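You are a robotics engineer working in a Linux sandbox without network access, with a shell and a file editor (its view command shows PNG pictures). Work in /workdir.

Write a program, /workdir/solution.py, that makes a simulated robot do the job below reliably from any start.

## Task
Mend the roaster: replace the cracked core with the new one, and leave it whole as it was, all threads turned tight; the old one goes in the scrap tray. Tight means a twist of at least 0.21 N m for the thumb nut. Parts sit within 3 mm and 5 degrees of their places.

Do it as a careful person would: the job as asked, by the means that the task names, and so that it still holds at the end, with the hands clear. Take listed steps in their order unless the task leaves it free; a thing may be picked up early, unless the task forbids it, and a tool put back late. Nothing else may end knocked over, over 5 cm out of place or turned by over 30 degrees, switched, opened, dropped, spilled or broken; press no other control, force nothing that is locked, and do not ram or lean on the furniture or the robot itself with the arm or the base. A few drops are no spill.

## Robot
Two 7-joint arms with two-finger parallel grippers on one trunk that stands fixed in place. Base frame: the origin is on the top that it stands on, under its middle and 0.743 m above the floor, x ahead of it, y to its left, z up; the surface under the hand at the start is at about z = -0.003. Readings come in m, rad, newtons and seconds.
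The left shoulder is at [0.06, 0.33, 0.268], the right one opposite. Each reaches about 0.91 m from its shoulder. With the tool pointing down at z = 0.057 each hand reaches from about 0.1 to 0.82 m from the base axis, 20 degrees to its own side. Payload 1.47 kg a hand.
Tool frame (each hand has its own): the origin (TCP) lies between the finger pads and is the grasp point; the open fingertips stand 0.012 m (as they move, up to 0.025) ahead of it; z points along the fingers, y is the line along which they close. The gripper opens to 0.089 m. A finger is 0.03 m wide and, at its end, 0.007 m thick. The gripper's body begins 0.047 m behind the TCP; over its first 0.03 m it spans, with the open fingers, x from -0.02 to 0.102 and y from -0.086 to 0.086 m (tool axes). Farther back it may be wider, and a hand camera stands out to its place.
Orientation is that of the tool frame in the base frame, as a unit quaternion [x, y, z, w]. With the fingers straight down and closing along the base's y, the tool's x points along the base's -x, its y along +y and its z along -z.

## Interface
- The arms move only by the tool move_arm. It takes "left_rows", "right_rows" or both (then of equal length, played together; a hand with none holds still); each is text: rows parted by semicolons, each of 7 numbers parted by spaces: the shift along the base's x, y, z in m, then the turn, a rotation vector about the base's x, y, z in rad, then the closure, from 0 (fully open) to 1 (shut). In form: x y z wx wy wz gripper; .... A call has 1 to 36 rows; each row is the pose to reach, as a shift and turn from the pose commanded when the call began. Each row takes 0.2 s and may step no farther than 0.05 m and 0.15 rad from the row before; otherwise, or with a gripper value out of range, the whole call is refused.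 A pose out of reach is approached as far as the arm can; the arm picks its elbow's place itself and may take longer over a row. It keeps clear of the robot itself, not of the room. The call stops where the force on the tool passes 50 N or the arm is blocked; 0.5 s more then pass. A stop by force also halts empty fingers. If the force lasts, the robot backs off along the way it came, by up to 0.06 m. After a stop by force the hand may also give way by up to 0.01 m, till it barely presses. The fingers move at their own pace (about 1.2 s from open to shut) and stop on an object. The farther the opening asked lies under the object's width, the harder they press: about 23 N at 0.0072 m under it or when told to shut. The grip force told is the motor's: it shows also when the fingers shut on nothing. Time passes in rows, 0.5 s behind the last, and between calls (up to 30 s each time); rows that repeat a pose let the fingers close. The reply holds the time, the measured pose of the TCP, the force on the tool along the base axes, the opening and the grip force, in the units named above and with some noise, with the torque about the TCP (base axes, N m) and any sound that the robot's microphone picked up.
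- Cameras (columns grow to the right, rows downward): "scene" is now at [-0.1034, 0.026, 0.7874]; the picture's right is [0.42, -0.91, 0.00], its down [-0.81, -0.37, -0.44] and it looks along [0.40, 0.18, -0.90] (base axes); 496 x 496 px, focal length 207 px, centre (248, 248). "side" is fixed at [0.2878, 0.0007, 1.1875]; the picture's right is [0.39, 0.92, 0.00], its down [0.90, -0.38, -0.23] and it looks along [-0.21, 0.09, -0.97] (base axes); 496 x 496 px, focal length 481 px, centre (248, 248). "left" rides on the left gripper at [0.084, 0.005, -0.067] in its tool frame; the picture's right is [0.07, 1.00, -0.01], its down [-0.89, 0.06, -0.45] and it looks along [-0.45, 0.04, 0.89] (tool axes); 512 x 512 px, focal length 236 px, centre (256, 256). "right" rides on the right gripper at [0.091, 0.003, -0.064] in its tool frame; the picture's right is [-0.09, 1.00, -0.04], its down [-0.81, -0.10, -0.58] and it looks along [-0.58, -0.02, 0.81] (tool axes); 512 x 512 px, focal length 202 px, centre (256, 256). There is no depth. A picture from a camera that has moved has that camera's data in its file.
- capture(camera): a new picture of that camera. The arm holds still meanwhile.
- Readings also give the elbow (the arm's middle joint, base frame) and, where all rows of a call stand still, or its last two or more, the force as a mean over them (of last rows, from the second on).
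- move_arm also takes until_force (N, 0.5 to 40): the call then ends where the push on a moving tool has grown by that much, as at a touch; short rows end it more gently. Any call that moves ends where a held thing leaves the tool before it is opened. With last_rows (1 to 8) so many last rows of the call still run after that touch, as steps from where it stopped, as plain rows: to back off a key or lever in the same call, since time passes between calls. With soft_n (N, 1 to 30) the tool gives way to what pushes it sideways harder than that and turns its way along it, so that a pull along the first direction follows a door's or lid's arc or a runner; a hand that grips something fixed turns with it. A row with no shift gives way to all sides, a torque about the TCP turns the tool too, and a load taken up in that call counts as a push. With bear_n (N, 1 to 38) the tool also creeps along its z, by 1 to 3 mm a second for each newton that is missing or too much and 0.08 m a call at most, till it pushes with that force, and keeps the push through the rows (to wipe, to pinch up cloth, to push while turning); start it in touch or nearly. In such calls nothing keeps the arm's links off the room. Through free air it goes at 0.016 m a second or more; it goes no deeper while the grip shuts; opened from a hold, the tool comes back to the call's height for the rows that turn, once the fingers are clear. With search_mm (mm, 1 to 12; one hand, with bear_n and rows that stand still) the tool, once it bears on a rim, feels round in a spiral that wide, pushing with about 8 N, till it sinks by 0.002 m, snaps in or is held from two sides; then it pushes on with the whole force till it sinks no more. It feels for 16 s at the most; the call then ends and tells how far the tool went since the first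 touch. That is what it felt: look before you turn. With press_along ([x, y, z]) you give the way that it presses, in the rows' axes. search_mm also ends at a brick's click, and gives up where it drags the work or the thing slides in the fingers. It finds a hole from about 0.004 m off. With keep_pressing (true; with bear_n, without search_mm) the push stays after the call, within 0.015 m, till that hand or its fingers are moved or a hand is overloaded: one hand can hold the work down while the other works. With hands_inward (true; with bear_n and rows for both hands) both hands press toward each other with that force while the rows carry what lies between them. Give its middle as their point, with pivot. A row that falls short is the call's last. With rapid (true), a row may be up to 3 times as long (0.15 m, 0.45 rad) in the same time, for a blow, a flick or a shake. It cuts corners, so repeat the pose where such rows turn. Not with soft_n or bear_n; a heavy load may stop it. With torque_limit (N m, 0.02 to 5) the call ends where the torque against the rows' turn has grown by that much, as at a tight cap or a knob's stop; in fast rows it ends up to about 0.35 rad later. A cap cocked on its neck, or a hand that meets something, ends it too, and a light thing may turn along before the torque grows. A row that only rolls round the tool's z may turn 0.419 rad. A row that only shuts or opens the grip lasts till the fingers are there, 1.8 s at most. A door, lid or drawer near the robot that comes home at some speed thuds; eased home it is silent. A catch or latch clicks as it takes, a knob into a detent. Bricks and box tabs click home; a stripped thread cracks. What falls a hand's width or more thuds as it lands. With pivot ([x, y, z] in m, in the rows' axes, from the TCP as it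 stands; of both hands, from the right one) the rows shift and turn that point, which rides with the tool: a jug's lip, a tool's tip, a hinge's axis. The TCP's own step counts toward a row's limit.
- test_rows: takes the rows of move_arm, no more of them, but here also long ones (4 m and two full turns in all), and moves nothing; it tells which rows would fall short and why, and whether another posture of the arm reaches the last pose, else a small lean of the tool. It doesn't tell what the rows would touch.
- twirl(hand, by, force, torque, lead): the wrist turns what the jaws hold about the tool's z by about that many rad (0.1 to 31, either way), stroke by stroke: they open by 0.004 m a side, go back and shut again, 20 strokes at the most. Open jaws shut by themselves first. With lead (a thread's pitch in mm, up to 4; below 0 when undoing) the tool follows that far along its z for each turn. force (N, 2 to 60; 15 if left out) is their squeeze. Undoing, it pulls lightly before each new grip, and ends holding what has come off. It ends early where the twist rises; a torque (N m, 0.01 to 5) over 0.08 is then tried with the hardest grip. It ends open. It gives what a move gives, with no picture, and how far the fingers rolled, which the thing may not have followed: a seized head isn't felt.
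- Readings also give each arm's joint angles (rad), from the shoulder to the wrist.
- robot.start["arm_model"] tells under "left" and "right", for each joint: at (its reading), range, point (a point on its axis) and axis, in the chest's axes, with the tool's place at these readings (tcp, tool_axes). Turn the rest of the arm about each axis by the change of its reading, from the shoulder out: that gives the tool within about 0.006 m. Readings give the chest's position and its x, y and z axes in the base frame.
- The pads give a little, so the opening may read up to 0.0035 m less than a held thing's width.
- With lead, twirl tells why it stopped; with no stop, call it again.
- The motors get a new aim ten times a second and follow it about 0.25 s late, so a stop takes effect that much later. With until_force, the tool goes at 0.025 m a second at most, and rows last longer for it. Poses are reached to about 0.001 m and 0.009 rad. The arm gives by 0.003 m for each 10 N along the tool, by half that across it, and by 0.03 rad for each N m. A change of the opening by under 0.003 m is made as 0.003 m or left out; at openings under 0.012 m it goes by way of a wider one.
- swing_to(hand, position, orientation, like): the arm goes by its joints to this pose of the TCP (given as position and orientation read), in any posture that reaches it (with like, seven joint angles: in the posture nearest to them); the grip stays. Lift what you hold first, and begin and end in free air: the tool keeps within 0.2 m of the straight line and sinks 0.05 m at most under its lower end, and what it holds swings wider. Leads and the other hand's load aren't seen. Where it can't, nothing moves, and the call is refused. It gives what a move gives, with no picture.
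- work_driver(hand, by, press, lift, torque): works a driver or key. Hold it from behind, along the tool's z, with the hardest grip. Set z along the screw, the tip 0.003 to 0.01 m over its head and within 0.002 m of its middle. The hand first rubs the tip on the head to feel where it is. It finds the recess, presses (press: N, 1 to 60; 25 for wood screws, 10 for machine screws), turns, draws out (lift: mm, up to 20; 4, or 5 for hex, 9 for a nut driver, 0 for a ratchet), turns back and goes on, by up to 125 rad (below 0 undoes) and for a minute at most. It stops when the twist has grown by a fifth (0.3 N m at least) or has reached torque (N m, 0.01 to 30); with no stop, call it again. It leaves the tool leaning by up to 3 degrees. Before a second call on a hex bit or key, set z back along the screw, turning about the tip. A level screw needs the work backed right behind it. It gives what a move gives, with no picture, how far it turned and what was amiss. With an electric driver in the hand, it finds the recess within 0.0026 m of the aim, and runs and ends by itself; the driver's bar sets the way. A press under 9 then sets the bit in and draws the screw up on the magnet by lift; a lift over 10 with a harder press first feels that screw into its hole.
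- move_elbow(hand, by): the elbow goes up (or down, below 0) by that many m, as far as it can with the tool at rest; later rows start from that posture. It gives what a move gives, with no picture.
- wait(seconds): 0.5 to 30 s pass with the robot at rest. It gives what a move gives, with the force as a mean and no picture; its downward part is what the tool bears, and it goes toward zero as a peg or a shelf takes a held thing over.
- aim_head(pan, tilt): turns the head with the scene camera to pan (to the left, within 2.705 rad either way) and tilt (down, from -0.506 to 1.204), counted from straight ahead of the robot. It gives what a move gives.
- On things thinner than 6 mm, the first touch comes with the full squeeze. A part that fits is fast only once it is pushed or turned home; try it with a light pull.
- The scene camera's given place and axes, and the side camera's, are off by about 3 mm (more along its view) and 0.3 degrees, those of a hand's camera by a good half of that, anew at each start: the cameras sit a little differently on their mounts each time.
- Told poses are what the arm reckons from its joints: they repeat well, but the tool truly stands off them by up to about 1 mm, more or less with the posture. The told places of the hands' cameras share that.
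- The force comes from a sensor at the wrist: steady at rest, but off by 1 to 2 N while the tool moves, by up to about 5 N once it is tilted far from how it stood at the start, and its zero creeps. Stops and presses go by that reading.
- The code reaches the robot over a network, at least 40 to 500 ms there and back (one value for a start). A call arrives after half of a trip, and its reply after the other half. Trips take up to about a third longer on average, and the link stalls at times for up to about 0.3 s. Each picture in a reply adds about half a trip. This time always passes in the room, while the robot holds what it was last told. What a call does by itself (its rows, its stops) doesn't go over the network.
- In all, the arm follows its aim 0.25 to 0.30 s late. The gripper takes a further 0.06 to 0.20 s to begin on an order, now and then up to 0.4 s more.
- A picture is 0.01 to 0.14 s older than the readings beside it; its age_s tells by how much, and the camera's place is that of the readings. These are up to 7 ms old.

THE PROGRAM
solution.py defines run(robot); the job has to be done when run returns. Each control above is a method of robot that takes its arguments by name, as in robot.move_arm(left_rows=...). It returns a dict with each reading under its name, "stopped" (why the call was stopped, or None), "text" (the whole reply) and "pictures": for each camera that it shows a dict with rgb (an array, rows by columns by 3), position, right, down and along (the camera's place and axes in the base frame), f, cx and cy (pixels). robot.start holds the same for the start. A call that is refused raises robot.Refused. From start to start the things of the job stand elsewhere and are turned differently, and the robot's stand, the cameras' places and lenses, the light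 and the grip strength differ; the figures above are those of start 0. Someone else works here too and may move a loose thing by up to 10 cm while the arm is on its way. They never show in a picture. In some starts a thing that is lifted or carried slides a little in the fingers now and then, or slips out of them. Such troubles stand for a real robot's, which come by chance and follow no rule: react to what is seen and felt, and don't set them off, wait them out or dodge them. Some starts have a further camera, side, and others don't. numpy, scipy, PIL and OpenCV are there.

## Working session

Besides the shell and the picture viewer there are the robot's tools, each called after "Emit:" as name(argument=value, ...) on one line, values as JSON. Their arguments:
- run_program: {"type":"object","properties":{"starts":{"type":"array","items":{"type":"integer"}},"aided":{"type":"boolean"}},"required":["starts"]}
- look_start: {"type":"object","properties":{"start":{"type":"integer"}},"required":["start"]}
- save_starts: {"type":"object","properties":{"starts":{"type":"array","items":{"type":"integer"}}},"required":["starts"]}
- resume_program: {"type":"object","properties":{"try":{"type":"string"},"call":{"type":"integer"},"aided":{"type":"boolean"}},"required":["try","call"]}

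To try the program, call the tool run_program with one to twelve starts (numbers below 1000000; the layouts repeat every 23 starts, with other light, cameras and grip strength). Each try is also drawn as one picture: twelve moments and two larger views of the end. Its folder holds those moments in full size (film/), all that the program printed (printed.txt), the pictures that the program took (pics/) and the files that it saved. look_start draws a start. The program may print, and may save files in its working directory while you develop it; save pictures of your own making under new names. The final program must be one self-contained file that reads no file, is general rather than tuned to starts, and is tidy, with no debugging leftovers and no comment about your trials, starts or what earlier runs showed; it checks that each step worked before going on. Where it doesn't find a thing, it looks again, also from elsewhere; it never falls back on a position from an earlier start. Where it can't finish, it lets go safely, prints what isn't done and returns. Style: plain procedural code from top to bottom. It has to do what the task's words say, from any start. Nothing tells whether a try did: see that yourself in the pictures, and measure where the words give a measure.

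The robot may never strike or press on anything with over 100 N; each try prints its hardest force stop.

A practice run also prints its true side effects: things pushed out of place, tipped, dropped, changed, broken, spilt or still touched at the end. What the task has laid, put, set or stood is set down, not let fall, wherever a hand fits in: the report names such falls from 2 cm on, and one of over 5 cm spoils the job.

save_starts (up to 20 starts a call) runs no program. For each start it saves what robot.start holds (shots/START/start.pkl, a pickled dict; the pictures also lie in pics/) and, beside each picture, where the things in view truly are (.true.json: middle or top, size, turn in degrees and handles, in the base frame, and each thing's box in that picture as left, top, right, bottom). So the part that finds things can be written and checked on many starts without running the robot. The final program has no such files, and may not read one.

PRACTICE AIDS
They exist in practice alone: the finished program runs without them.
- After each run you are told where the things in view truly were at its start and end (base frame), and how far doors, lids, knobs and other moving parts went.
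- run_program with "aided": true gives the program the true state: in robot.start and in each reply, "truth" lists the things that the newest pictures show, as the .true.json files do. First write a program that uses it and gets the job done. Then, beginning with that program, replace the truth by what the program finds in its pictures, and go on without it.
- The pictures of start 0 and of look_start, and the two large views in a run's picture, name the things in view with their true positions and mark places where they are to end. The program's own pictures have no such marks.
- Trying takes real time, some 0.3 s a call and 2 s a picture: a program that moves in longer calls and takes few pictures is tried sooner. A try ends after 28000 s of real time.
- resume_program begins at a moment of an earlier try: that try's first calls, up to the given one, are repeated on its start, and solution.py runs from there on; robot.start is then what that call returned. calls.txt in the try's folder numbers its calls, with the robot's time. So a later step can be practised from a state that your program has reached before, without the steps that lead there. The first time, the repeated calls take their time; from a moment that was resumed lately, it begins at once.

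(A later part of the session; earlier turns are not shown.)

```bash
cd /workdir && cat src/20_motion.py
```

```text
# ------------------------------------------------------------------ motion

class Setback(Exception):
    """A step did not work out."""


def take_in(reply):
    """Keep the readings of a reply."""
    for hand, arm in ARMS.items():
        if hand + "_position" in reply:
            arm.update(position=np.array(reply[hand + "_position"]),
                       tool=Rotation.from_quat(reply[hand + "_orientation"]).as_matrix(),
                       joints=np.array(reply[hand + "_joint angles"]),
                       gap=reply[hand + "_finger_gap"], squeeze=reply[hand + "_grip_force"],
                       force=np.array(reply.get(hand + "_mean force", reply[hand + "_wrist_force"])),
                       moment=np.array(reply[hand + "_moment"]))
    return reply


def call(control, **arguments):
    try:
        return take_in(getattr(STATE["robot"], control)(**arguments))
    except STATE["robot"].Refused as refusal:
        raise Setback(f"{control} was refused: {refusal}") from None


def grips(hand):
    """Whether the opening and the squeeze are those of a hold on what the hand went for."""
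    arm = ARMS[hand]
    return arm["squeeze"] > 8 and abs(arm["gap"] - arm["width"]) < 0.006


def checked(hand, reply):
    """A reply, provided that it tells of no stop but one asked for and of no lost load."""
    if reply["stopped"] and "asked" not in reply["stopped"]:
        raise Setback(f"the {hand} arm was {reply['stopped']}")
    for name in parts_that_are(hand):
        if not grips(hand):
            raise Setback(f"the {name} has left the {hand} hand")
    return reply


def note_aim(hand, position, tool):
    """Keep the pose that rows start from: the one last asked for, unless the arm did not get there."""
    arm = ARMS[hand]
    there = (np.linalg.norm(position - arm["position"]) < 0.004
             and np.linalg.norm(turn_between(tool, arm["tool"])) < 0.025)
    arm["aim"], arm["aimed tool"] = (position, tool) if there else (arm["position"], arm["tool"])


def closure_for(gap):
    return float(np.clip(1 - gap / FULL_GAP, 0, 1))


def play(hand, rows, **options):
    """Run rows of shift, turn and closure with one hand."""
    arm, last = ARMS[hand], np.array(rows[-1])
    text = "; ".join(" ".join(f"{value:.5f}" for value in row) for row in rows)
    reply = call("move_arm", **{hand + "_rows": text}, **options)
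    arm["closure"], shift = last[6], last[:3]
    if not reply["stopped"]:
        note_aim(hand, arm["aim"] + shift, about(last[3:6]) @ arm["aimed tool"])
    elif "row's line" in reply["stopped"]:
        done = (arm["position"] - arm["aim"]) @ shift / (shift @ shift + 1e-12)
        note_aim(hand, arm["aim"] + done * shift, arm["aimed tool"])
    else:
        note_aim(hand, arm["position"], arm["tool"])
    return checked(hand, reply)


def move(hand, position=None, tool=None, gap=None, step=0.04, rest=0, **options):
    """Go straight to a pose; rest is the number of still rows at the end."""
    arm = ARMS[hand]
    shift = np.zeros(3) if position is None else position - arm["aim"]
    turn = np.zeros(3) if tool is None else turn_between(arm["aimed tool"], tool)
    closure = arm["closure"] if gap is None else closure_for(gap)
    count = max(np.linalg.norm(shift) / step, np.linalg.norm(turn) / 0.14)
    count = int(np.clip(np.ceil(count), 1, 36 - rest))
    shares = np.r_[np.arange(1, count + 1) / count, np.ones(rest)]
    return play(hand, [[*(shift * s), *(turn * s), closure] for s in shares], **options)


def rise(hand, distance, step=0.02, **options):
    return move(hand, ARMS[hand]["aim"] + UP * distance, step=step, **options)


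def lower(hand, distance, step=0.0015):
    """Go down by a distance at most; True where something is felt, twice over, on the way."""
    bottom = ARMS[hand]["position"][2] - distance
    for _ in range(3):
        height = ARMS[hand]["aim"][2]
        if not rise(hand, bottom - height, step, until_force=3.0)["stopped"]:
            return False
        if ARMS[hand]["position"][2] > height - 0.001:
            break
    return True


def seed_postures(hand, positions, tools):
    """For each pose, a random posture that nearly reaches it."""
    pool = random_postures(hand, 4000)
    axes, origins = chain(hand, pool)
    have, want = origins[:, 8] - ARMS[hand]["shoulder"], positions - ARMS[hand]["shoulder"]
    misfit = cdist(np.c_[np.hypot(*want.T[:2]), want[:, 2]], np.c_[np.hypot(*have.T[:2]), have[:, 2]])
    nearest = np.argpartition(misfit, 60, axis=1)
    pick = nearest[np.arange(len(want)), STATE["dice"].integers(60, size=len(want))]
    swivel = bearing(want.T) - bearing(have[pick].T)
    roll = bearing(tools[:, :, 0].T) - bearing(axes[pick, 8, :, 0].T) - swivel
    seeds = pool[pick]
    seeds[:, 0] = wrapped(seeds[:, 0] - SIDE[hand] * swivel)
    seeds[:, 6] = wrapped(seeds[:, 6] + SIDE[hand] * roll)
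    return seeds


def follow(hand, joints, positions, tools):
    """The postures that rows pass through, from each start along its list of poses."""
    sweep, worst = [], 0.0
    for k in range(positions.shape[1]):
        before = max(k - 1, 0)
        shift = positions[:, k] - positions[:, before]
        turn = turn_between(tools[:, before], tools[:, k])
        count = int(max(np.abs(shift).max() / 0.045, np.abs(turn).max() / 0.35)) + 1
        for share in np.arange(1, count + 1) / count:
            joints, miss = solve_joints(hand, joints, positions[:, before] + share * shift,
                                        about(share * turn) @ tools[:, before], 3 if k else 7)
            sweep.append(joints)
            worst = np.maximum(worst, miss)
    return np.stack(sweep, 1), worst < 0.002


def joint_distance(first, second):
    return np.linalg.norm(np.subtract(second, first) * JOINT_WEIGHTS, axis=-1)


def best_plan(hand, ways, outfit, skip=(), costs=0.0, ample=0.025, tries=400):
    """The best of several ways (lists of poses), with a posture that keeps it clear.

    Gives None where none is clear.
    """
    index = np.resize(np.arange(len(ways)), max(tries, 4 * len(ways)))
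    positions = np.array([[pose[0] for pose in way] for way in ways])[index]
    tools = np.array([[pose[1] for pose in way] for way in ways])[index]
    seeds = seed_postures(hand, positions[:, 0], tools[:, 0])
    seeds[:len(ways)] = ARMS[hand]["joints"]
    sweeps, reached = follow(hand, seeds, positions, tools)
    room = np.where(reached, ample, -1.0)
    for k in range(sweeps.shape[1]):
        open_ = np.flatnonzero(room > 0)
        if len(open_) == 0:
            return None
        room[open_] = np.minimum(room[open_], slack(hand, sweeps[open_, k], outfit, skip, alone=True))
    journey = joint_distance(ARMS[hand]["joints"], sweeps[:, 0])
    writhing = np.abs(np.diff(sweeps[:, :, :6], axis=1)).max(2).sum(1)
    score = (room - 0.002 * journey - 0.002 * writhing - 0.001 * sweeps[:, 0, 4] ** 2
             - np.broadcast_to(costs, len(ways))[index])
    best = np.where(room > 0, score, -np.inf).argmax()
    if room[best] <= 0:
        return None
    return {"hand": hand, "index": index[best], "way": ways[index[best]], "sweep": sweeps[best],
            "room": room[best], "score": score[best], "outfit": outfit, "skip": skip}


def between(first, second):
    return np.linspace(first, second, int(joint_distance(first, second) / 0.035) + 3)


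def swing_is_clear(hand, first, second, outfit, alone):
    """Whether a swing keeps its distance from everything, and a load upright."""
    path = between(first, second)
    axes, origins = chain(hand, path)
    tcp, lean = origins[:, 8], np.arccos(np.clip(-axes[:, 8, 2, 2], -1, 1))
    # With the upper arm upright the robot cannot trade joint 1 against joint 3.
    traded = abs((second - first) @ [1, 0, -1, 0, 0, 0, 0]) * np.mean(np.abs(path[:, 1]) < 0.12)
    if (traded > 0.4 or apart(tcp.T, ARMS[hand]["shoulder"]).min() < 0.11
            or tcp[:, 2].min() < min(tcp[0, 2], tcp[-1, 2]) - 0.035
            or cdist(tcp, np.linspace(tcp[0], tcp[-1], 12)).min(1).max() > 0.16
            or lean.max() > max(lean[0], lean[-1]) + (0.2 if parts_that_are(hand) else 0.9)):
        return False
    steps = np.arange(len(path))
    for some in (np.r_[steps[::5], -1], steps):
        room = slack(hand, path[some], outfit, alone=alone)
        eased = np.minimum(room[0] + 0.002 * steps, room[-1] + 0.002 * steps[::-1]) - 0.004
        wanted = np.clip(min(room[0], room[-1]) - 0.002, 0.008, SWING_MARGIN)
        if (room < np.minimum(eased, wanted)[some]).any():
            return False
    return True


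def grow(tree, target, allowed):
    """Add a step toward a posture to a tree of routes; gives the new route, if any."""
    route = tree[joint_distance([route[-1] for route in tree], target).argmin()]
    tip = route[-1] + (target - route[-1]) / max(joint_distance(route[-1], target) / 0.8, 1)
    if allowed(route[-1], tip):
        tree.append(route + [tip])
        return tree[-1]
    return None


def find_route(hand, goal, alone):
    """Postures to swing through to the goal, from two random trees that grow together."""
    outfit, dice, ends = outfit_of(hand), STATE["dice"], np.array([ARMS[hand]["joints"], goal])
    least = np.clip(slack(hand, ends, outfit, alone=alone).min(), 0.008, SWING_MARGIN)

    def clear(first, second):
        return swing_is_clear(hand, first, second, outfit, alone)

    def allowed(first, second):
        return slack(hand, second, outfit, alone=alone)[0] >= least and clear(first, second)

    def length(stops):
        return (0.3 + joint_distance(stops[:-1], stops[1:])).sum()

    axes, origins = chain(hand, ends)
    lifts = np.outer([0.04, 0.08, 0.13, 0.19, 0.26], UP)
    trees = [[[end]] + [[end, up] for up in solve_joints(hand, [end] * 5, tcp + lifts, tool, 6)[0]
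                        if allowed(end, up)]
             for end, tcp, tool in zip(ends, origins[:, 8], axes[:, 8])]
    pairs = [(out, back) for out in trees[0] for back in trees[1]]
    for out, back in sorted(pairs, key=lambda pair: length(pair[0] + pair[1][::-1])):
        if clear(out[-1], back[-1]):
            return (out + back[::-1])[1:]
    routes = []
    for turn in range(1500):
        own, other = trees[turn % 2], trees[1 - turn % 2]
        target = own[dice.integers(len(own))][-1] + dice.uniform(0.2, 1.2) * dice.normal(size=7)
        out = grow(own, levelled(hand, target[None])[0], allowed)
        back = out and grow(other, out[-1], allowed)
        while back and joint_distance(back[-1], out[-1]) > 1e-6:
            back = grow(other, out[-1], allowed)
        if back:
            routes.append(shortened((out + back[-2::-1])[::1 - 2 * (turn % 2)], clear))
        if routes and len(routes) + turn / 100 > 6:
            break
    return min(routes, key=length)[1:] if routes else None


def shortened(stops, clear):
    """A route without the stops that can be passed by."""
    route, here = [stops[0]], 0
    while here < len(stops) - 1:
        here = next(k for k in range(len(stops) - 1, here, -1)
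                    if k == here + 1 or clear(stops[here], stops[k]))
        route.append(stops[here])
    return route


def swing_along(hand, route):
    """Swing through the stops of a route; False where the arm strays from it."""
    stops = [ARMS[hand]["joints"], *route]
    for first, second in zip(stops, stops[1:]):
        parts = int(np.abs(second - first)[:6].max() / 1.3) + 1
        for joints in np.linspace(first, second, parts + 1)[1:]:
            axes, origins = chain(hand, joints)
            orientation = Rotation.from_matrix(axes[0, 8]).as_quat()
            reply = call("swing_to", hand=hand, position=origins[0, 8].round(5).tolist(),
                         orientation=orientation.round(6).tolist(), like=joints.round(4).tolist())
            note_aim(hand, origins[0, 8], axes[0, 8])
            checked(hand, reply)
            if np.abs(ARMS[hand]["joints"] - joints).max() > 0.14:
                return False
    return True


def make_way(hand, postures, outfit):
    """Take the other arm out of the space that this one needs for some postures."""
    other = OTHER[hand]
    centres, radii = arm_balls(hand, postures, outfit)
    needed = (centres[:, UPPER_ARM:].reshape(-1, 3), np.tile(radii[UPPER_ARM:], len(postures)))

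    def distances(joints):
        own, own_radii = arm_balls(other, joints)
        return np.concatenate([ball_distances(own[k:k + 40, UPPER_ARM:], own_radii[UPPER_ARM:], *needed)
                               for k in range(0, len(own), 40)])

    now = ARMS[other]["joints"]
    present = distances(now)[0]
    if present > 0.045:
        return
    near = levelled(other, now + STATE["dice"].normal(size=(300, 7)) * 0.6)
    rests = np.vstack([near, random_postures(other, 300)])
    rests[:, 6] = np.clip(now[6], -2.7, 2.7)
    room = slack(other, rests, outfit_of(other))
    fit = (room > 0.004) & (chain(other, rests)[1][:, 8, 2] > 0.2)
    rests, room = rests[fit], room[fit]
    gaps = distances(rests)
    score = (np.minimum(gaps, 0.07) + 0.2 * np.minimum(gaps, 0.15) + np.minimum(room, 0.025)
             - 0.008 * joint_distance(now, rests))
    for k in np.argsort(-score)[:4]:
        if gaps[k] > present + 0.008:
            route = find_route(other, rests[k], alone=False)
            if route is not None:
                swing_along(other, route)
                return
    if present < SELF_MARGIN:
        raise Setback(f"the {other} arm cannot get out of the way")


def travel(plan):
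    """Swing to the beginning of a plan, with the other arm out of the way."""
    hand = plan["hand"]
    for _ in range(5):
        route = find_route(hand, plan["sweep"][0], alone=True)
        if route is None:
            break
        stops = [ARMS[hand]["joints"], *route]
        path = np.vstack([between(a, b)[::4] for a, b in zip(stops, stops[1:])] + [plan["sweep"]])
        make_way(hand, path, np.vstack([outfit_of(hand), plan["outfit"]]))
        if swing_along(hand, route) or still_clear(plan):
            return
    raise Setback(f"the {hand} arm finds no clear route")


def still_clear(plan):
    """Whether the hand is at a plan's beginning, in a posture that serves as well."""
    hand = plan["hand"]
    positions, tools = (np.array([part]) for part in zip(*plan["way"]))
    if np.linalg.norm(positions[0, 0] - ARMS[hand]["position"]) > 0.005:
        return False
    sweeps, reached = follow(hand, ARMS[hand]["joints"], positions, tools)
    room = slack(hand, sweeps[0], plan["outfit"], plan["skip"]).min()
    return reached[0] and room > plan["room"] / 2
```

```bash
cd /workdir && cat src/30_pictures.py src/35_parts.py
```

```text
# ---------------------------------------------------------------- pictures

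def project(view, points):
    """Pixels of points; those behind the camera fall far outside the picture."""
    local = (points - view["position"]) @ view["axes"]
    pixels = view["centre"] + view["f"] * local[..., :2] / np.maximum(local[..., 2:], 1e-4)
    return np.where(local[..., 2:] > 1e-4, np.clip(pixels, -9999, 9999), -9999)


def rays(view, pixels):
    flat = (np.asarray(pixels, float) - view["centre"]) / view["f"]
    return np.concatenate([flat, np.ones_like(flat[..., :1])], -1) @ view["axes"].T


def on_plane(view, pixels, z):
    """Where the rays through pixels meet the level plane at height z."""
    ray = rays(view, pixels)
    return view["position"] + ray * (z - view["position"][2]) / np.minimum(ray[..., 2:], -1e-3)


def sample(image, pixels, outside=0.0):
    """The image's values at pixels, interpolated."""
    pixels = pixels.astype(np.float32)
    spread = pixels.reshape(-1, pixels.shape[-2], 2)
    values = cv2.remap(image.astype(np.float32, copy=False), spread, None, cv2.INTER_LINEAR,
                       borderValue=(outside,) * 4)
    return values.reshape(pixels.shape[:-1] + image.shape[2:])


def tones(rgb):
    """Log brightness, redness and blueness; the last two barely change with the light."""
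    red, green, blue = cv2.split(np.log(rgb + 8))
    return np.dstack([(red + green + blue) / 3, red - green, blue - (red + green) / 2])


def finger_blocks(gap):
    """Blocks round the fingers and the gripper's body, in tool axes."""
    tip, blocks = tip_reach(gap), [block([0, 0], -0.05, 0.02, 0.045, 0.07, foot=-0.15)]
    for way in (1, -1):
        for top, inner, width in ((0.0, 0.0, 0.0075), (0.012, 0.0, 0.011), (0.03, 0.0, 0.018),
                                  (0.042, 0.002, 0.036), (0.056, 0.002, 0.055)):
            blocks.append(block([0, way * (gap / 2 + inner + width / 2)], tip - top, 0,
                                0.03 + 0.08 * top, width, foot=-0.07))
    return blocks


def covered(view, hits):
    """A mask of the pixels whose rays hit something, by a test on unit rays."""
    rows, columns = view["smooth"].shape[:2]
    ray = rays(view, np.stack(np.meshgrid(np.arange(1.5, columns, 4), np.arange(1.5, rows, 4)), -1))
    mask = hits(ray / np.linalg.norm(ray, axis=2, keepdims=True)).astype(np.float32)
    return cv2.resize(cv2.dilate(mask, np.ones((3, 3))), (columns, rows), interpolation=cv2.INTER_NEAREST)


def robot_balls(camera):
    """Balls round the mast and the arms, leaving out the camera's own hand."""
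    balls = [MAST_BALLS[:-1]]
    for hand in ARMS:
        outfit = hand_balls(hand, ARMS[hand]["gap"])
        centres, radii = arm_balls(hand, outfit=outfit[:0] if hand == camera else outfit)
        balls.append(np.c_[centres[0], 1.1 * radii])
    return np.vstack(balls)


def meets_balls(eye, ray, balls, length=np.inf):
    """Which unit rays from an eye meet a ball within their length."""
    offsets, radii = balls[:, :3] - eye, balls[:, 3]
    distances = np.linalg.norm(offsets, axis=1)
    seen = distances > radii + 0.012
    tangents = np.sqrt(distances[seen] ** 2 - radii[seen] ** 2)
    return ((ray @ offsets[seen].T > tangents) & (tangents < length)).any(-1)


def meets_fingers(view, ray):
    eye, ray = (view["position"] - view["tcp"]) @ view["tool"], (ray @ view["tool"])[..., None, :]
    x, y, _, half_length, half_width, radius, foot, top = np.array(view["fingers"]).T
    half = np.c_[half_length + radius, half_width + radius, (top - foot) / 2] / np.abs(ray)
    middle = (np.c_[x, y, (top + foot) / 2] - eye) / ray
    return (np.maximum((middle - half).max(-1), 0) < (middle + half).min(-1)).any(-1)


def as_view(camera, picture):
    """A picture with its camera's place, its edges, its tones and what the robot hides."""
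    smooth = cv2.GaussianBlur(picture["rgb"].astype(np.float32), (0, 0), 0.7)
    dx, dy = (cv2.Sobel(smooth, -1, *order, scale=0.15) for order in ((1, 0), (0, 1)))
    power = (dx * dx + dy * dy).sum(2, keepdims=True)
    grain = max(2.2 * np.sqrt(np.percentile(power, 35)), 2.5)
    field = np.dstack([(dx * dx - dy * dy).sum(2), 2 * (dx * dy).sum(2)]) / (power + 9 * grain ** 2)
    view = {"camera": camera, "position": np.array(picture["position"]), "f": picture["f"],
            "axes": np.transpose([picture[key] for key in ("right", "down", "along")]),
            "centre": np.array([picture["cx"], picture["cy"]]) - 0.5, "smooth": smooth, "grain": grain,
            "field": cv2.GaussianBlur(field.astype(np.float32), (0, 0), 1.2), "balls": robot_balls(camera),
            "arms": {hand: dict(arm) for hand, arm in ARMS.items()}}
    robot = covered(view, lambda ray: meets_balls(view["position"], ray, view["balls"]))
    if camera in ARMS:
        arm = ARMS[camera]
        view.update(tcp=arm["position"], tool=arm["tool"], fingers=finger_blocks(arm["gap"]),
                    position=view["position"] + arm["tool"] @ arm["mount"])
        if arm["gap"] > FULL_GAP - 0.0004 and len(arm["mounts"]) < 5:
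            calibrate(view)
        robot += covered(view, lambda ray: meets_fingers(view, ray))
    view["tones"] = np.where(robot[..., None] > 0, np.nan, tones(smooth))
    return view


def look(camera):
    return as_view(camera, call("capture", camera=camera)["pictures"][camera])


# ------------------------------------------------------------ part models

# Each kind of part is described at the nominal size, from the middle of its foot:
#   solids  blocks that it fills
#   edges   points, with their directions, on the edges that show in a picture
#   walls   upright round walls (radius, foot, top), whose outline shows as well
#   cues    pairs of points, with the way in which the first one's tone differs
#   balls   balls round it, for when it is carried
#   grip    how far from its axis and above its foot the fingertips go
#   width, opening   how wide it is there, and how wide the fingers come
#   entry, play      how far above its seat it begins to fit closely, and how closely
#   berth   the room that it wants round its axis on the table
#   bore    the radius of the hole that one can see through
BRIGHTER, REDDER, YELLOWER = (2.0, 0.0, 0.0), (0.0, 3.0, 0.0), (0.0, 0.0, -2.5)
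ROD_X = 0.0728


def ring(radius, z, x=0.0, count=None):
    angles = np.linspace(0, 2 * np.pi, count or int(np.clip(radius * 2200, 14, 56)), endpoint=False)
    cos, sin, zero = np.cos(angles), np.sin(angles), np.zeros_like(angles)
    return np.c_[x + radius * cos, radius * sin, zero + z, -sin, cos, zero]


def line(first, second, count):
    return np.c_[np.linspace(first, second, count), np.tile(np.subtract(second, first), (count, 1))]


def cue(first, second, tone):
    return np.c_[ring(*first, count=10)[:, :3], ring(*second, count=10)[:, :3], np.tile(tone, (10, 1))]


FINGER_EDGES = np.vstack([line([-0.011, 0.04435, 0.01036], [0.011, 0.04435, 0.01036], 10),
                          line([-0.01437, 0.04435, -0.018], [-0.01437, 0.04435, 0.006], 10),
                          line([0.016, 0.0468, 0.0092], [0.016, 0.0499, 0.0092], 8),
                          line([0.016, 0.05113, -0.005], [0.016, 0.05113, 0.006], 8)])
KINDS = {
    "base": dict(
        solids=[block([0, 0], 0.03, 0.0815, foot=0)],
        edges=[ring(0.0816, 0.03), ring(0.0515, 0.033), ring(0.021, 0.04)], walls=[],
        cues=[cue((0.098, 0.0), (0.072, 0.03), YELLOWER)]),
    "rod": dict(
        solids=[block([0, 0], 0.18, 0.003, foot=0)],
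        edges=[ring(0.00205, 0.181, count=24)], walls=[(0.0027, 0.05, 0.175)], cues=[]),
    "core": dict(
        solids=[block([0, 0], 0.123, 0.029, foot=0)],
        edges=[ring(0.0291, 0.123), ring(0.0228, 0.1226), ring(0.0292, 0.001)],
        walls=[(0.0294, 0.005, 0.118)],
        cues=[cue((0.026, 0.123), (0.016, 0.123), BRIGHTER)],
        balls=[[0, 0, z, 0.035] for z in (0.02, 0.06, 0.1)],
        grip=(0.0, 0.094), width=0.058, opening=FULL_GAP, entry=0.01, play=0.0014, berth=0.1),
    "jacket": dict(
        solids=[block([0, 0], 0.129, 0.0578, foot=0), block([0, 0], 0.161, 0.0283, foot=0)],
        edges=[ring(0.0284, 0.161), ring(0.0238, 0.1605), ring(0.058, 0.1285), ring(0.0594, 0.001)],
        walls=[(0.059, 0.005, 0.122)],
        cues=[cue((0.051, 0.13), (0.026, 0.161), REDDER)],
        balls=[[*point[:3], 0.028] for point in ring(0.04, 0.02, count=6)] + [[0, 0, 0.09, 0.068]],
        grip=(0.0, 0.135), width=0.0566, opening=FULL_GAP, entry=0.012, play=0.002, berth=0.13),
    "yoke": dict(
        solids=[block([0, 0], 0.0108, 0, 0.175, 0.0254, foot=0), block([0, 0], 0.0108, 0.0432, foot=0)],
        edges=[ring(0.0432, 0.0108)[np.r_[4:25, 32:53]], ring(0.032, 0.0108, count=24)]
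        + [line([way * 0.046, y, 0.0108], [way * 0.084, y, 0.0108], 10)
           for way in (1, -1) for y in (0.0127, -0.0127)]
        + [line([x, -0.01, 0.0108], [x, 0.01, 0.0108], 8) for x in (0.0875, -0.0875)],
        walls=[],
        cues=[cue((0.053, 0.0108), (0.0375, 0.0108), BRIGHTER)],
        balls=[[0, 0, 0.005, 0.044], [0.07, 0, 0.005, 0.022], [-0.07, 0, 0.005, 0.022]],
        grip=(0.061, 0.0015), width=0.0254, opening=0.044, entry=0.0212, play=0.0016, berth=0.11,
        bore=0.032),
    "nut": dict(
        solids=[block([0, 0], 0.0158, 0.0125, foot=0)],
        edges=[ring(0.0125, 0.0158, count=36), ring(0.003, 0.0158, count=20)], walls=[],
        cues=[cue((0.008, 0.0158), (0.0, 0.0158), BRIGHTER), cue((0.008, 0.0158), (0.022, 0.0158), YELLOWER)],
        balls=[[0, 0, 0.008, 0.015]],
        grip=(0.0, 0.0015), width=0.026, opening=0.038, entry=0.0104, play=0.001, berth=0.05),
    "lid": dict(
        solids=[block([0, 0], 0.01, 0.0309, foot=0), block([0, 0], 0.0325, 0.011, foot=0)],
        edges=[ring(0.0309, 0.01), ring(0.0109, 0.0325), ring(0.008, 0.036)], walls=[],
        cues=[cue((0.023, 0.012), (0.004, 0.036), BRIGHTER)],
        balls=[[0, 0, 0.015, 0.032]],
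        grip=(0.0, 0.0222), width=0.022, opening=0.044, entry=0.0073, play=0.0012, berth=0.06),
}
# A round part that has fallen over shows other edges and walls, and it has:
#   rest    its tilt, and the height of the middle of its foot
#   rescue  where it is taken: how far from its foot, how wide it is there, and how deep
FALLEN = {
    "core": dict(
        edges=[ring(radius, z) for radius in (0.0291, 0.0228) for z in (0.0, 0.123)],
        walls=[(0.0294, 0.003, 0.058), (0.0294, 0.065, 0.12)],
        rest=(np.pi / 2, 0.0294), rescue=(0.098, 0.058, 0.012)),
    "jacket": dict(
        edges=KINDS["jacket"]["edges"],
        walls=[(0.059, 0.005, 0.06), (0.059, 0.067, 0.122), (0.0284, 0.135, 0.158)],
        rest=(np.pi / 2, 0.059), rescue=(0.149, 0.0566, 0.008)),
    "nut": dict(
        edges=[ring(radius, z) for radius in (0.0125, 0.003) for z in (0.0, 0.0158)],
        walls=[(0.0129, 0.002, 0.014)],
        rest=(np.pi / 2, 0.0128), rescue=(0.008, 0.026, 0.002)),
    "lid": dict(
        edges=[ring(0.0309, 0.0), ring(0.0309, 0.01)], walls=[],
        rest=(2.27, 0.03), rescue=(0.005, 0.0618, 0.01)),
}
# The parts from the bottom up, each with its kind, its seat on the base and the part that locates it.
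PARTS = {"base": ("base", [0, 0, 0], "base"),
         "first rod": ("rod", [ROD_X, 0, 0], "base"),
         "second rod": ("rod", [-ROD_X, 0, 0], "base"),
         "cracked core": ("core", [0, 0, 0.03], "base"),
         "new core": ("core", [0, 0, 0.03], "base"),
         "jacket": ("jacket", [0, 0, 0.03], "base"),
         "yoke": ("yoke", [0, 0, 0.1598], "base"),
         "first nut": ("nut", [ROD_X, 0, 0.1706], "first rod"),
         "second nut": ("nut", [-ROD_X, 0, 0.1706], "second rod"),
         "lid": ("lid", [0, 0, 0.1837], "jacket")}


def kind_of(name):
    return KINDS[PARTS[name][0]]


def fallen_kind_of(name):
    return {"rest": (0.0, 0.005), **kind_of(name), **FALLEN.get(PARTS[name][0], {})}


def parts_that_are(where):
    return [name for name in PARTS if name in THINGS and THINGS[name]["where"] == where]


def pose_of(name, view=None):
    """Where a part's foot is, and its axes: now, or when a picture was taken."""
    thing = THINGS[name]
    if thing["where"] not in ARMS:
        return thing["place"], thing["axes"]
    arm = (ARMS if view is None else view["arms"])[thing["where"]]
    return arm["position"] + arm["tool"] @ thing["place"], arm["tool"] @ thing["axes"]


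def on_part(name, points):
    """Points of a part's model in the base frame."""
    place, axes = pose_of(name)
    return place + STATE["scale"] * np.asarray(points) @ axes.T


def middle_of(name):
    return on_part(name, UP * kind_of(name)["solids"][0][-1] / 2)


def tilt_of(name):
    return np.arccos(np.clip(pose_of(name)[1][2, 2], -1, 1))


def hull_of(name, margin=0.0):
    """Points all round a part's model."""
    return np.vstack([ring(half_width + radius + margin, height, end, 12)[:, :3]
                      for *_, half_length, half_width, radius, foot, top in kind_of(name)["solids"]
                      for height in (foot, top) for end in (half_length, -half_length)])


def seat_of(name):
    support = PARTS[name][2]
    return on_part(support, np.subtract(PARTS[name][1], PARTS[support][1]))


def set_pose(name, place, axes, where=None):
    """Note a part's pose, and where it is: seated, loose, or in one of the hands."""
    where, scale = where or THINGS[name]["where"], STATE["scale"]
    if axes[2, 2] > 0.995:
        yaw = bearing(axes[:, 0])
        blocks = [block(place, place[2] + top, radius, 2 * half_length, 2 * half_width, yaw)
                  for *_, half_length, half_width, radius, _, top
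                  in scale * np.array(kind_of(name)["solids"])]
    else:
        hull = place + scale * hull_of(name) @ axes.T
        middle, size, turn = cv2.minAreaRect(hull[:, :2].astype(np.float32))
        blocks = [block(middle, hull[:, 2].max(), 0.0, *size, np.radians(turn))]
    if where in ARMS:
        tool = ARMS[where]["tool"]
        place, axes = (place - ARMS[where]["position"]) @ tool, tool.T @ axes
    THINGS[name] = {"where": where, "place": place, "axes": axes, "blocks": blocks}


def lose(name):
    """Note that a part is no longer where it was."""
    STATE["last seen"][name] = pose_of(name)[0]
    del THINGS[name]
```

```bash
cd /workdir && cat src/36_fitting.py src/40_room.py
```

```text
# ----------------------------------------------------------- finding parts

def hidden(view, points):
    """Which points lie behind a part, behind the robot or outside the picture."""
    toward = view["position"] - points
    length = np.linalg.norm(toward, axis=1, keepdims=True)
    toward /= length
    steps = np.cumsum(np.geomspace(0.002, 0.012, 45))[:, None, None]
    trail = points + steps * toward
    ahead = (trail - view["position"]) @ view["axes"][:, 2] > 0.02
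    blocked = np.zeros(ahead.shape, bool)
    for name in THINGS:
        place, axes = pose_of(name, view)
        local = (trail - place) @ axes / STATE["scale"]
        solid = block_distances(local, kind_of(name)["solids"]).min(2) < -0.0007
        blocked |= solid & (apart(local.T, UP).T > kind_of(name).get("bore", -1) + 0.0007)
    if view["camera"] in ARMS:
        local = (trail - view["tcp"]) @ view["tool"]
        blocked |= block_distances(local, view["fingers"]).min(2) < 0.0005
    outside = (np.abs(project(view, points) - view["centre"]) > view["centre"] - 3).any(1)
    return (blocked & ahead).any(0) | outside | meets_balls(view["position"], -toward, view["balls"], length)


def outline(name, view):
    """The points, with directions, where a part should show an edge in a picture."""
    place, axes = pose_of(name)
    eye = (view["position"] - place) @ axes / STATE["scale"]
    kind = fallen_kind_of(name) if tilt_of(name) > 0.8 else kind_of(name)
    rows = list(kind["edges"])
    for radius, foot, top in kind["walls"]:
        if apart(eye, UP) > 1.15 * radius:
            for way in (1, -1):
                limb = radius * heading(bearing(eye) + way * np.arccos(radius / apart(eye, UP)))
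                rows.append(line(limb + UP * foot, limb + UP * top, 10))
    rows = np.vstack(rows)
    rows = np.c_[on_part(name, rows[:, :3]), rows[:, 3:] @ axes.T]
    return rows[~hidden(view, rows[:, :3])]


def nearest_edges(view, pixels, normals, window):
    """How far along its normal each pixel has an edge, and whether it has one at all."""
    offsets = np.arange(-window - 0.5, window + 0.6, 0.5)
    across = pixels[:, None] + offsets[:, None] * normals[:, None]
    strength, crosswise = (
        np.linalg.norm(sample(view["smooth"], across + step) - sample(view["smooth"], across - step), axis=2)
        for step in (0.6 * normals[:, None], 0.6 * normals[:, None, ::-1] * [1, -1]))
    before, here, after = strength[:, :-2], strength[:, 1:-1], strength[:, 2:]
    peaks = (here >= before) & (here > after) & (here > 2 * crosswise[:, 1:-1]) & (here > view["grain"])
    merit = peaks * np.sqrt(here) / (1 + (offsets[1:-1] / window) ** 2)
    best = np.arange(len(pixels)), merit.argmax(1)
    bend = np.minimum(before - 2 * here + after, -1e-6)
    return (offsets[1:-1] + np.clip(0.25 * (before - after) / bend, -0.25, 0.25))[best], peaks[best]


def edge_support(view, points, further):
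    """For each set of points, how much edge runs from them toward their further points."""
    pixels = project(view, points)
    x, y = np.moveaxis(project(view, further) - pixels, -1, 0)
    field = sample(view["field"], pixels)
    return ((field[..., 0] * (y * y - x * x) - field[..., 1] * 2 * x * y) / (x * x + y * y + 1e-12)).sum(-1)


def settle(outlines, spread, frame, pivot):
    """The motion that lays outlines on the edges in their pictures.

    The spread tells how far they may be off: three shifts and three turns in
    the frame's axes, and their growth. Gives the share of the outlines that
    has an edge, the seven changes, and a function that moves points by them.
    """
    normals = [project(view, rows[:, :3] + 1e-3 * rows[:, 3:]) - project(view, rows[:, :3])
               for view, rows in outlines]
    normals = [n[:, ::-1] * [1, -1] / np.linalg.norm(n, axis=1, keepdims=True) for n in normals]
    units = np.diag(spread)[np.flatnonzero(spread)]

    def carried(guess, points):
        change = guess @ units
        turn = np.swapaxes(about(change[..., 3:6] @ frame.T), -1, -2)
        growth = 1 + change[..., None, 6:]
        return pivot + change[..., None, :3] @ frame.T + (points - pivot) @ turn * growth

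    def pixels(guess):
        return [project(view, carried(guess, rows[:, :3])) for view, rows in outlines]

    def edges(guess, window):
        found = [nearest_edges(view, spots, normal, window)
                 for (view, _), spots, normal in zip(outlines, pixels(guess), normals)]
        return map(np.concatenate, zip(*found))

    def refined(guess):
        here = np.vstack(pixels(guess))
        slopes = np.stack([((np.vstack(pixels(guess + step)) - here) * np.vstack(normals)).sum(1) / 0.01
                           for step in 0.01 * np.eye(len(units))], 1)
        for window in (5, 5, 4, 3, 3, 2, 2, 2):
            offsets, found = edges(guess, window)
            weighed = slopes.T * (0.4 * found / (1 + (3 * offsets / window) ** 2))
            guess = guess + np.linalg.solve(weighed @ slopes + np.eye(len(units)), weighed @ offsets - guess)
        offsets, found = edges(guess, 2)
        return np.mean(found * np.exp(-(offsets / 1.2) ** 2)), guess

    guesses, support = STATE["dice"].normal(size=(3000, len(units))), 0.0
    for view, rows in outlines:
        some = rows[::len(rows) // 80 + 1]
        support = support + edge_support(view, carried(guesses, some[:, :3]),
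                                         carried(guesses, some[:, :3] + 1e-3 * some[:, 3:]))
    starts = [np.zeros(len(units)), *guesses[np.argsort(-support)[:5]]]
    share, best = max(map(refined, starts), key=lambda result: result[0] - 0.003 * result[1] @ result[1])
    return share, best @ units, lambda point: carried(best, point[None])[0]


def fit(names, views, spread, frame=np.eye(3), pivot=None, least=0.5):
    """Correct the poses of parts, as one, by pictures.

    Gives the share of their outline that was seen; under the least share they
    are left as they were.
    """
    outlines = [(view, np.vstack([outline(name, view) for name in names])) for view in views]
    outlines = [(view, rows) for view, rows in outlines if len(rows) >= 15]
    if not outlines:
        return 0.0
    share, change, carried = settle(outlines, spread, frame, pose_of(names[0])[0] if pivot is None else pivot)
    if share >= least:
        for name in names:
            place, axes = pose_of(name)
            set_pose(name, carried(place), about(frame @ change[3:6]) @ axes)
        STATE["scale"] *= 1 + change[6]
    return share


def calibrate(view):
    """Correct a hand camera's place by where it shows the wide open fingers."""
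    arm = ARMS[view["camera"]]
    rows = np.vstack([FINGER_EDGES, FINGER_EDGES * [1, -1, 1, 1, -1, 1]])
    rows = np.c_[view["tcp"] + rows[:, :3] @ view["tool"].T, rows[:, 3:] @ view["tool"].T]
    share, change, _ = settle([(view, rows)], [0.0022] * 3 + [0] * 4, view["tool"], view["tcp"])
    if share > 0.68:
        arm["mounts"].append(arm["mount"] - change[:3])
        view["position"] += view["tool"] @ (np.median(arm["mounts"], axis=0) - arm["mount"])
        arm["mount"] = np.median(arm["mounts"], axis=0)


def is_round(names):
    return not {"base", "yoke"} & set(names)


def level_spread(names, shift, turn=0.04, rise=0.0, growth=0.0):
    return [shift, shift, rise, 0, 0, 0 if is_round(names) else turn, growth]


def free_spread(name, shift, turn):
    return [shift, shift, shift, turn, turn, 0 if is_round([name]) else turn, 0]


def shown(name, views):
    """The largest share of a part's edges that one of the pictures should show."""
    return max(len(outline(name, view)) for view in views) / len(np.vstack(kind_of(name)["edges"]))


def move_model(names, place, axes):
    """Give the first part a new pose; the others go with it."""
    old_place, old_axes = pose_of(names[0])
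    turn = axes @ old_axes.T
    for name in names:
        own_place, own_axes = pose_of(name)
        set_pose(name, place + turn @ (own_place - old_place), turn @ own_axes)


def likeness(names, views, places):
    """For each place, how much the pictures' tones look like the topmost parts standing there."""
    place, axes = pose_of(names[0])
    scores = []
    central = [name for name in names if apart(pose_of(name)[0], place) < 0.02]
    for name in central[central.index("jacket") if "jacket" in central else -1:]:
        for rows in kind_of(name)["cues"]:
            pairs = (on_part(name, rows[:, :6].reshape(-1, 3)) - place) @ axes
            seen = np.stack([sample(view["tones"], project(view, places[:, None] + pairs), np.nan)
                             for view in views])
            votes = np.tanh(((seen[:, :, ::2] - seen[:, :, 1::2]) * rows[:, 6:]).sum(3))
            scores.append(np.nansum(votes, (0, 2)) / np.maximum(np.isfinite(votes).sum((0, 2)), len(rows)))
    return (np.mean(scores, 0) + np.min(scores, 0)) / 2


def best_turn(names, views):
    """The turn about their axis at which the parts' edges agree best with the pictures."""
    place, axes = pose_of(names[0])
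    turns = about(np.outer(np.radians(np.arange(-90, 90, 1.5)), UP))
    support = 0.0
    for name in names:
        rows = np.vstack(kind_of(name)["edges"])
        ends = [place + (on_part(name, points) - place) @ turns.transpose(0, 2, 1)
                for points in (rows[:, :3], rows[:, :3] + 1e-3 * rows[:, 3:])]
        support = support + sum(edge_support(view, *ends) for view in views)
    return turns[np.argmax(support)] @ axes


def find(names, views, places, growth=0.0, least=0.6):
    """Look for parts that stand upright at any of some places; True where they are seen."""
    before = best = dict(THINGS), STATE["scale"]
    for name in set(names) - set(THINGS):
        set_pose(name, STATE["scale"] * np.array(PARTS[name][1]), np.eye(3), "seated" if names[1:] else "loose")
    supposed, scores = dict(THINGS), likeness(names, views, places)
    for _ in range(6):
        if scores.max() < 0.15:
            break
        place = places[scores.argmax()]
        scores[apart(places.T, place) < 0.015] = -1
        move_model(names, place, about(UP * bearing(pose_of(names[0])[1][:, 0])))
        fit(names, views, level_spread(names, 0.004, turn=0, growth=growth), least=0.0)
        if not is_round(names):
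            move_model(names, pose_of(names[0])[0], best_turn(names, views))
        share = fit(names, views, level_spread(names, 0.002, rise=0.001, growth=growth), least=0.0)
        if (share >= least and max(shown(name, views) for name in names) > 0.35
                and likeness(names, views, pose_of(names[0])[0][None]) > 0.15):
            least, best = share, (dict(THINGS), STATE["scale"])
        THINGS.update(supposed)
        STATE["scale"] = before[1]
    THINGS.clear()
    THINGS.update(best[0])
    STATE["scale"] = best[1]
    return best is not before


def fallen_support(name, views, places, axes):
    """For each place, how much the pictures' edges look like a round part lying there."""
    kind, scale, support = fallen_kind_of(name), STATE["scale"], 0.0
    rows = np.vstack(kind["edges"])[::5]
    for view in views:
        points = places[:, None] + scale * rows[:, :3] @ axes.T
        support = support + edge_support(view, points, points + 1e-3 * rows[:, 3:] @ axes.T)
        side = np.cross(axes[:, 2], view["position"] - places)[:, None]
        side /= np.linalg.norm(side, axis=2, keepdims=True)
        for radius, foot, top in kind["walls"]:
            for way in (1, -1):
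                wall = way * radius * side + np.outer(np.linspace(foot, top, 8), axes[:, 2])
                points = places[:, None] + scale * wall
                support = support + edge_support(view, points, points + 1e-3 * axes[:, 2])
    return support


def find_fallen(name, views, places, least=0.62):
    """Look for a part that lies on its side, or aslant, at any of some places."""
    kind, scale, best = fallen_kind_of(name), STATE["scale"], None
    tilt, height = kind["rest"]
    turns = about(np.outer(np.radians(np.arange(0, 360, 6)), UP)) @ about([0.0, -tilt, 0.0])
    feet = scale * (UP * height - kind["solids"][0][-1] / 2 * turns[:, :, 2] * [1, 1, 0])
    scores = np.array([fallen_support(name, views, places + foot, axes)
                       for foot, axes in zip(feet, turns)])
    for _ in range(10):
        turn, spot = np.unravel_index(scores.argmax(), scores.shape)
        alike = turns[:, :, 1] @ turns[turn, :, 1] > 0.9
        scores[np.ix_(alike, apart(places.T, places[spot]) < 0.4 * kind["width"])] = -np.inf
        set_pose(name, places[spot] + feet[turn], turns[turn], "loose")
        for shift in (0.003, 0.0015):
            spread = free_spread(name, shift, 30 * shift)
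            share = fit([name], views, spread, pose_of(name)[1], middle_of(name), least=0.0)
        if share >= least and shown(name, views) > 0.3:
            least, best = share, THINGS[name]
        del THINGS[name]
    if best:
        THINGS[name] = best
    return best is not None


def places_round(centre, reach, step):
    """A level grid of places within some reach of a centre."""
    ticks = np.arange(-reach, reach + step / 2, step)
    offsets = np.stack(np.meshgrid(ticks, ticks, [0.0]), -1).reshape(-1, 3)
    return centre + offsets[np.linalg.norm(offsets, axis=1) <= reach]


# ---------------------------------------------------------------- the room

CELL = 0.005
GRID = np.stack(np.meshgrid(np.arange(-0.7, 0.9, CELL), np.arange(-1.0, 1.0, CELL), indexing="ij"), -1)
TABLE_LENGTH, TABLE_DEPTH = 1.18, 0.715
WALL_GAP, FENCE_GAP = 0.03, -0.03
CLUTTER_HEIGHT, TRAY_FLOOR, TRAY_RIM = 0.29, 0.004, 0.03


def grid_at(z):
    return np.dstack([GRID, np.full(GRID.shape[:2], z)])


def fit_table(views):
    """The middle and turn of the table, by its four edges in the head's pictures."""
    mounts = np.array([[0.06, 0.36], [0.06, -0.36]])
    reach = np.array([TABLE_DEPTH, TABLE_LENGTH]) / 2
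    size = np.round(2 * reach / CELL).astype(int)
    images = [view["tones"] for view in views]
    near_mounts = grid_at(0)[(np.abs(GRID - [0.1, 0]) < [0.12, 0.4]).all(2)]
    colours = [np.nanmedian(sample(image, project(view, near_mounts), np.nan), axis=0)
               for view, image in zip(views, images)]

    def best_at(yaw):
        score = np.zeros(GRID.shape[:2], np.float32)
        flats = [sample(image, project(view, grid_at(STATE["table"]) @ about(UP * yaw).T), np.nan)
                 for view, image in zip(views, images)]
        for flat, colour in zip(flats, colours):
            flat = (flat - colour) * np.float32([0.3, 1.5, 1.0])
            unlike = np.sqrt((flat ** 2).sum(2))
            for axis in (0, 1):
                step = np.sqrt(((np.roll(flat, 2, axis) - np.roll(flat, -2, axis)) ** 2).sum(2))
                step = step / (step + 0.12) - 0.2
                box = (size[1], 1) if axis == 0 else (1, size[0])
                for way in (1, -1):
                    inside = np.exp(-(np.roll(unlike, 3 * way, axis) / 0.25) ** 2)
                    edge = cv2.boxFilter(np.nan_to_num(step * inside), -1, box, normalize=False)
                    score += np.roll(edge, -way * (size[axis] // 2), axis)
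        for mount in mounts @ about(UP * yaw)[:2, :2]:
            score[(np.abs(GRID - mount) > reach).any(2)] = -1
        score = cv2.GaussianBlur(score, (0, 0), 1.0)
        cell = np.unravel_index(score.argmax(), score.shape)
        return score[cell], yaw, tuple(about(UP * yaw) @ at_height(GRID[cell], 0))

    rough = max(best_at(yaw) for yaw in np.radians(np.arange(-24, 25, 2)))[1]
    _, yaw, middle = max(best_at(rough + turn) for turn in np.radians(np.arange(-1.5, 1.6, 0.5)))
    return np.array(middle), yaw if np.dot(middle, heading(yaw)) > 0.06 else yaw + np.pi


def inside(blocks, margin=0.0):
    """Which cells of the table lie under some blocks."""
    return block_distances(grid_at(STATE["table"] - 0.4), blocks).min(2) < margin


def depth_in(mask):
    """How far each cell lies within a mask."""
    return cv2.distanceTransform(mask.astype(np.uint8), cv2.DIST_L2, 5) * CELL


def opened(mask, radius):
    """The parts of a mask that have room for a disc."""
    return depth_in(depth_in(mask) <= radius) <= radius


def set_out_room(middle, yaw):
    """Note the table, the walls beside it and the robot's feet on it."""
    back, left = heading(yaw), heading(yaw + np.pi / 2)
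    SHAPES["table"] = [block(middle, STATE["table"], 0.3, TABLE_DEPTH, TABLE_LENGTH, yaw)]
    SHAPES["walls"] = [
        block(middle + back * (TABLE_DEPTH / 2 + FENCE_GAP + 0.5), 2.0, 0.0, 1.0, 4.0, yaw),
        block(middle + left * (TABLE_LENGTH / 2 + WALL_GAP + 0.5), 2.0, 0.0, 4.0, 1.0, yaw)]
    SHAPES["feet"] = [block([0, 0], 0.04, 0.052), block([-0.016, 0], 0.135, 0.005, 0.16, 0.05)] + [
        block(arm["shoulder"], 0.005, 0.0, 0.175, 0.135) for arm in ARMS.values()]
    STATE.update(back=back, top=inside(SHAPES["table"], -0.31) & ~inside(SHAPES["feet"], 0.005),
                 seen=np.zeros(GRID.shape[:2], bool), bare=np.zeros(GRID.shape[:2], bool))


def flat_tones(view, z):
    """A picture's tones on the grid at some height, without the robot and the known parts."""
    covers = np.zeros(view["tones"].shape[:2], np.uint8)
    for name in THINGS:
        pixels = project(view, on_part(name, hull_of(name, 0.005)))
        if np.abs(pixels).max() < 9999:
            cv2.fillConvexPoly(covers, cv2.convexHull(pixels.astype(np.int32)), 1)
    image = np.where(covers[..., None], np.nan, view["tones"])
    return sample(image, project(view, grid_at(z)), np.nan)


def table_tone(flat):
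    """The tone of the bare table in a flattened picture."""
    known = STATE["bare"] if STATE["bare"].any() else STATE["top"] & (np.linalg.norm(GRID, axis=2) < 0.3)
    known = known & np.isfinite(flat[..., 0])
    return np.median(flat[known], axis=0) if known.sum() > 50 else np.full(3, np.nan)


def add_to_map(view):
    """Note what a picture shows of the table: where it is bare, and where clutter stands."""
    flat = flat_tones(view, STATE["table"])
    steep = apart(GRID.T, view["position"]).T < 1.3 * view["position"][2]
    seen = np.isfinite(flat[..., 0]) & steep & STATE["top"]
    light = np.nan_to_num(flat[..., 0])
    ripple = np.abs(light - cv2.blur(light * seen, (5, 5)) / (cv2.blur(1.0 * seen, (5, 5)) + 1e-6))
    unlike = np.linalg.norm((flat - table_tone(flat)) * [0.3, 2.0, 1.0], axis=2)
    bare = opened(seen & (ripple < 0.06) & (cv2.medianBlur(np.float32(np.nan_to_num(unlike)), 3) < 0.38), 0.02)
    pieces = ndimage.label(bare)[0]
    bare &= np.bincount(pieces.ravel())[pieces] * CELL ** 2 > 0.008
    if np.isfinite(unlike).any():
        STATE["bare"] |= bare & (STATE["clutter"] > 0 if view["camera"] in ARMS else True)
        STATE["seen"] |= seen
    note_clutter()


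def note_clutter():
    """Large patches that are neither bare nor explained count as tall things."""
    strange = STATE["seen"] & ~STATE["bare"] & ~inside(SHAPES["feet"] + SHAPES.get("tray", []), 0.02)
    clutter = opened(strange, 0.04)
    clutter = strange & (depth_in(~clutter) < 0.02)
    STATE["clutter"] = np.minimum(depth_in(~clutter), 1.0) - depth_in(clutter)


def clutter_distances(points):
    """The distance to the clutter, whose upper part leans back as a standing leaflet does."""
    places = points - 0.28 * np.clip(points[..., 2:] - 0.1, 0, 0.2) * STATE["back"]
    cells = (places[..., 1::-1] - GRID[0, 0, ::-1]) / CELL
    return corner_distance(sample(STATE["clutter"], cells, 1.0), points[..., 2] - CLUTTER_HEIGHT)


def spot_tray(view):
    """Find the blue scrap tray in a picture."""
    floor, rim = (flat_tones(view, STATE["table"] + z) for z in (TRAY_FLOOR, TRAY_RIM))
    table = table_tone(floor)
    blueness = np.minimum(*((flat - 0.35 * table) @ [0.0, -1.0, 1.0] for flat in (floor, rim)))
    blue = (blueness > 0.24) & (floor[..., 0] > table[0] - 1.5) & STATE["top"]
    pieces = ndimage.label(opened(blue, 0.008))[0]
    for piece in 1 + np.argsort(-np.bincount(pieces.ravel())[1:])[:3]:
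        cells = GRID[pieces == piece].astype(np.float32)
        middle, size, turn = cv2.minAreaRect(cells)
        if 0.1 < min(size) and max(size) < 0.21 and len(cells) * CELL ** 2 > 0.4 * np.prod(size):
            SHAPES["tray"] = [block(middle, STATE["table"] + TRAY_RIM, 0.015, *size, np.radians(turn))]
            STATE["tray"] = at_height(middle, STATE["table"] + TRAY_FLOOR)
            return True
    return False
```

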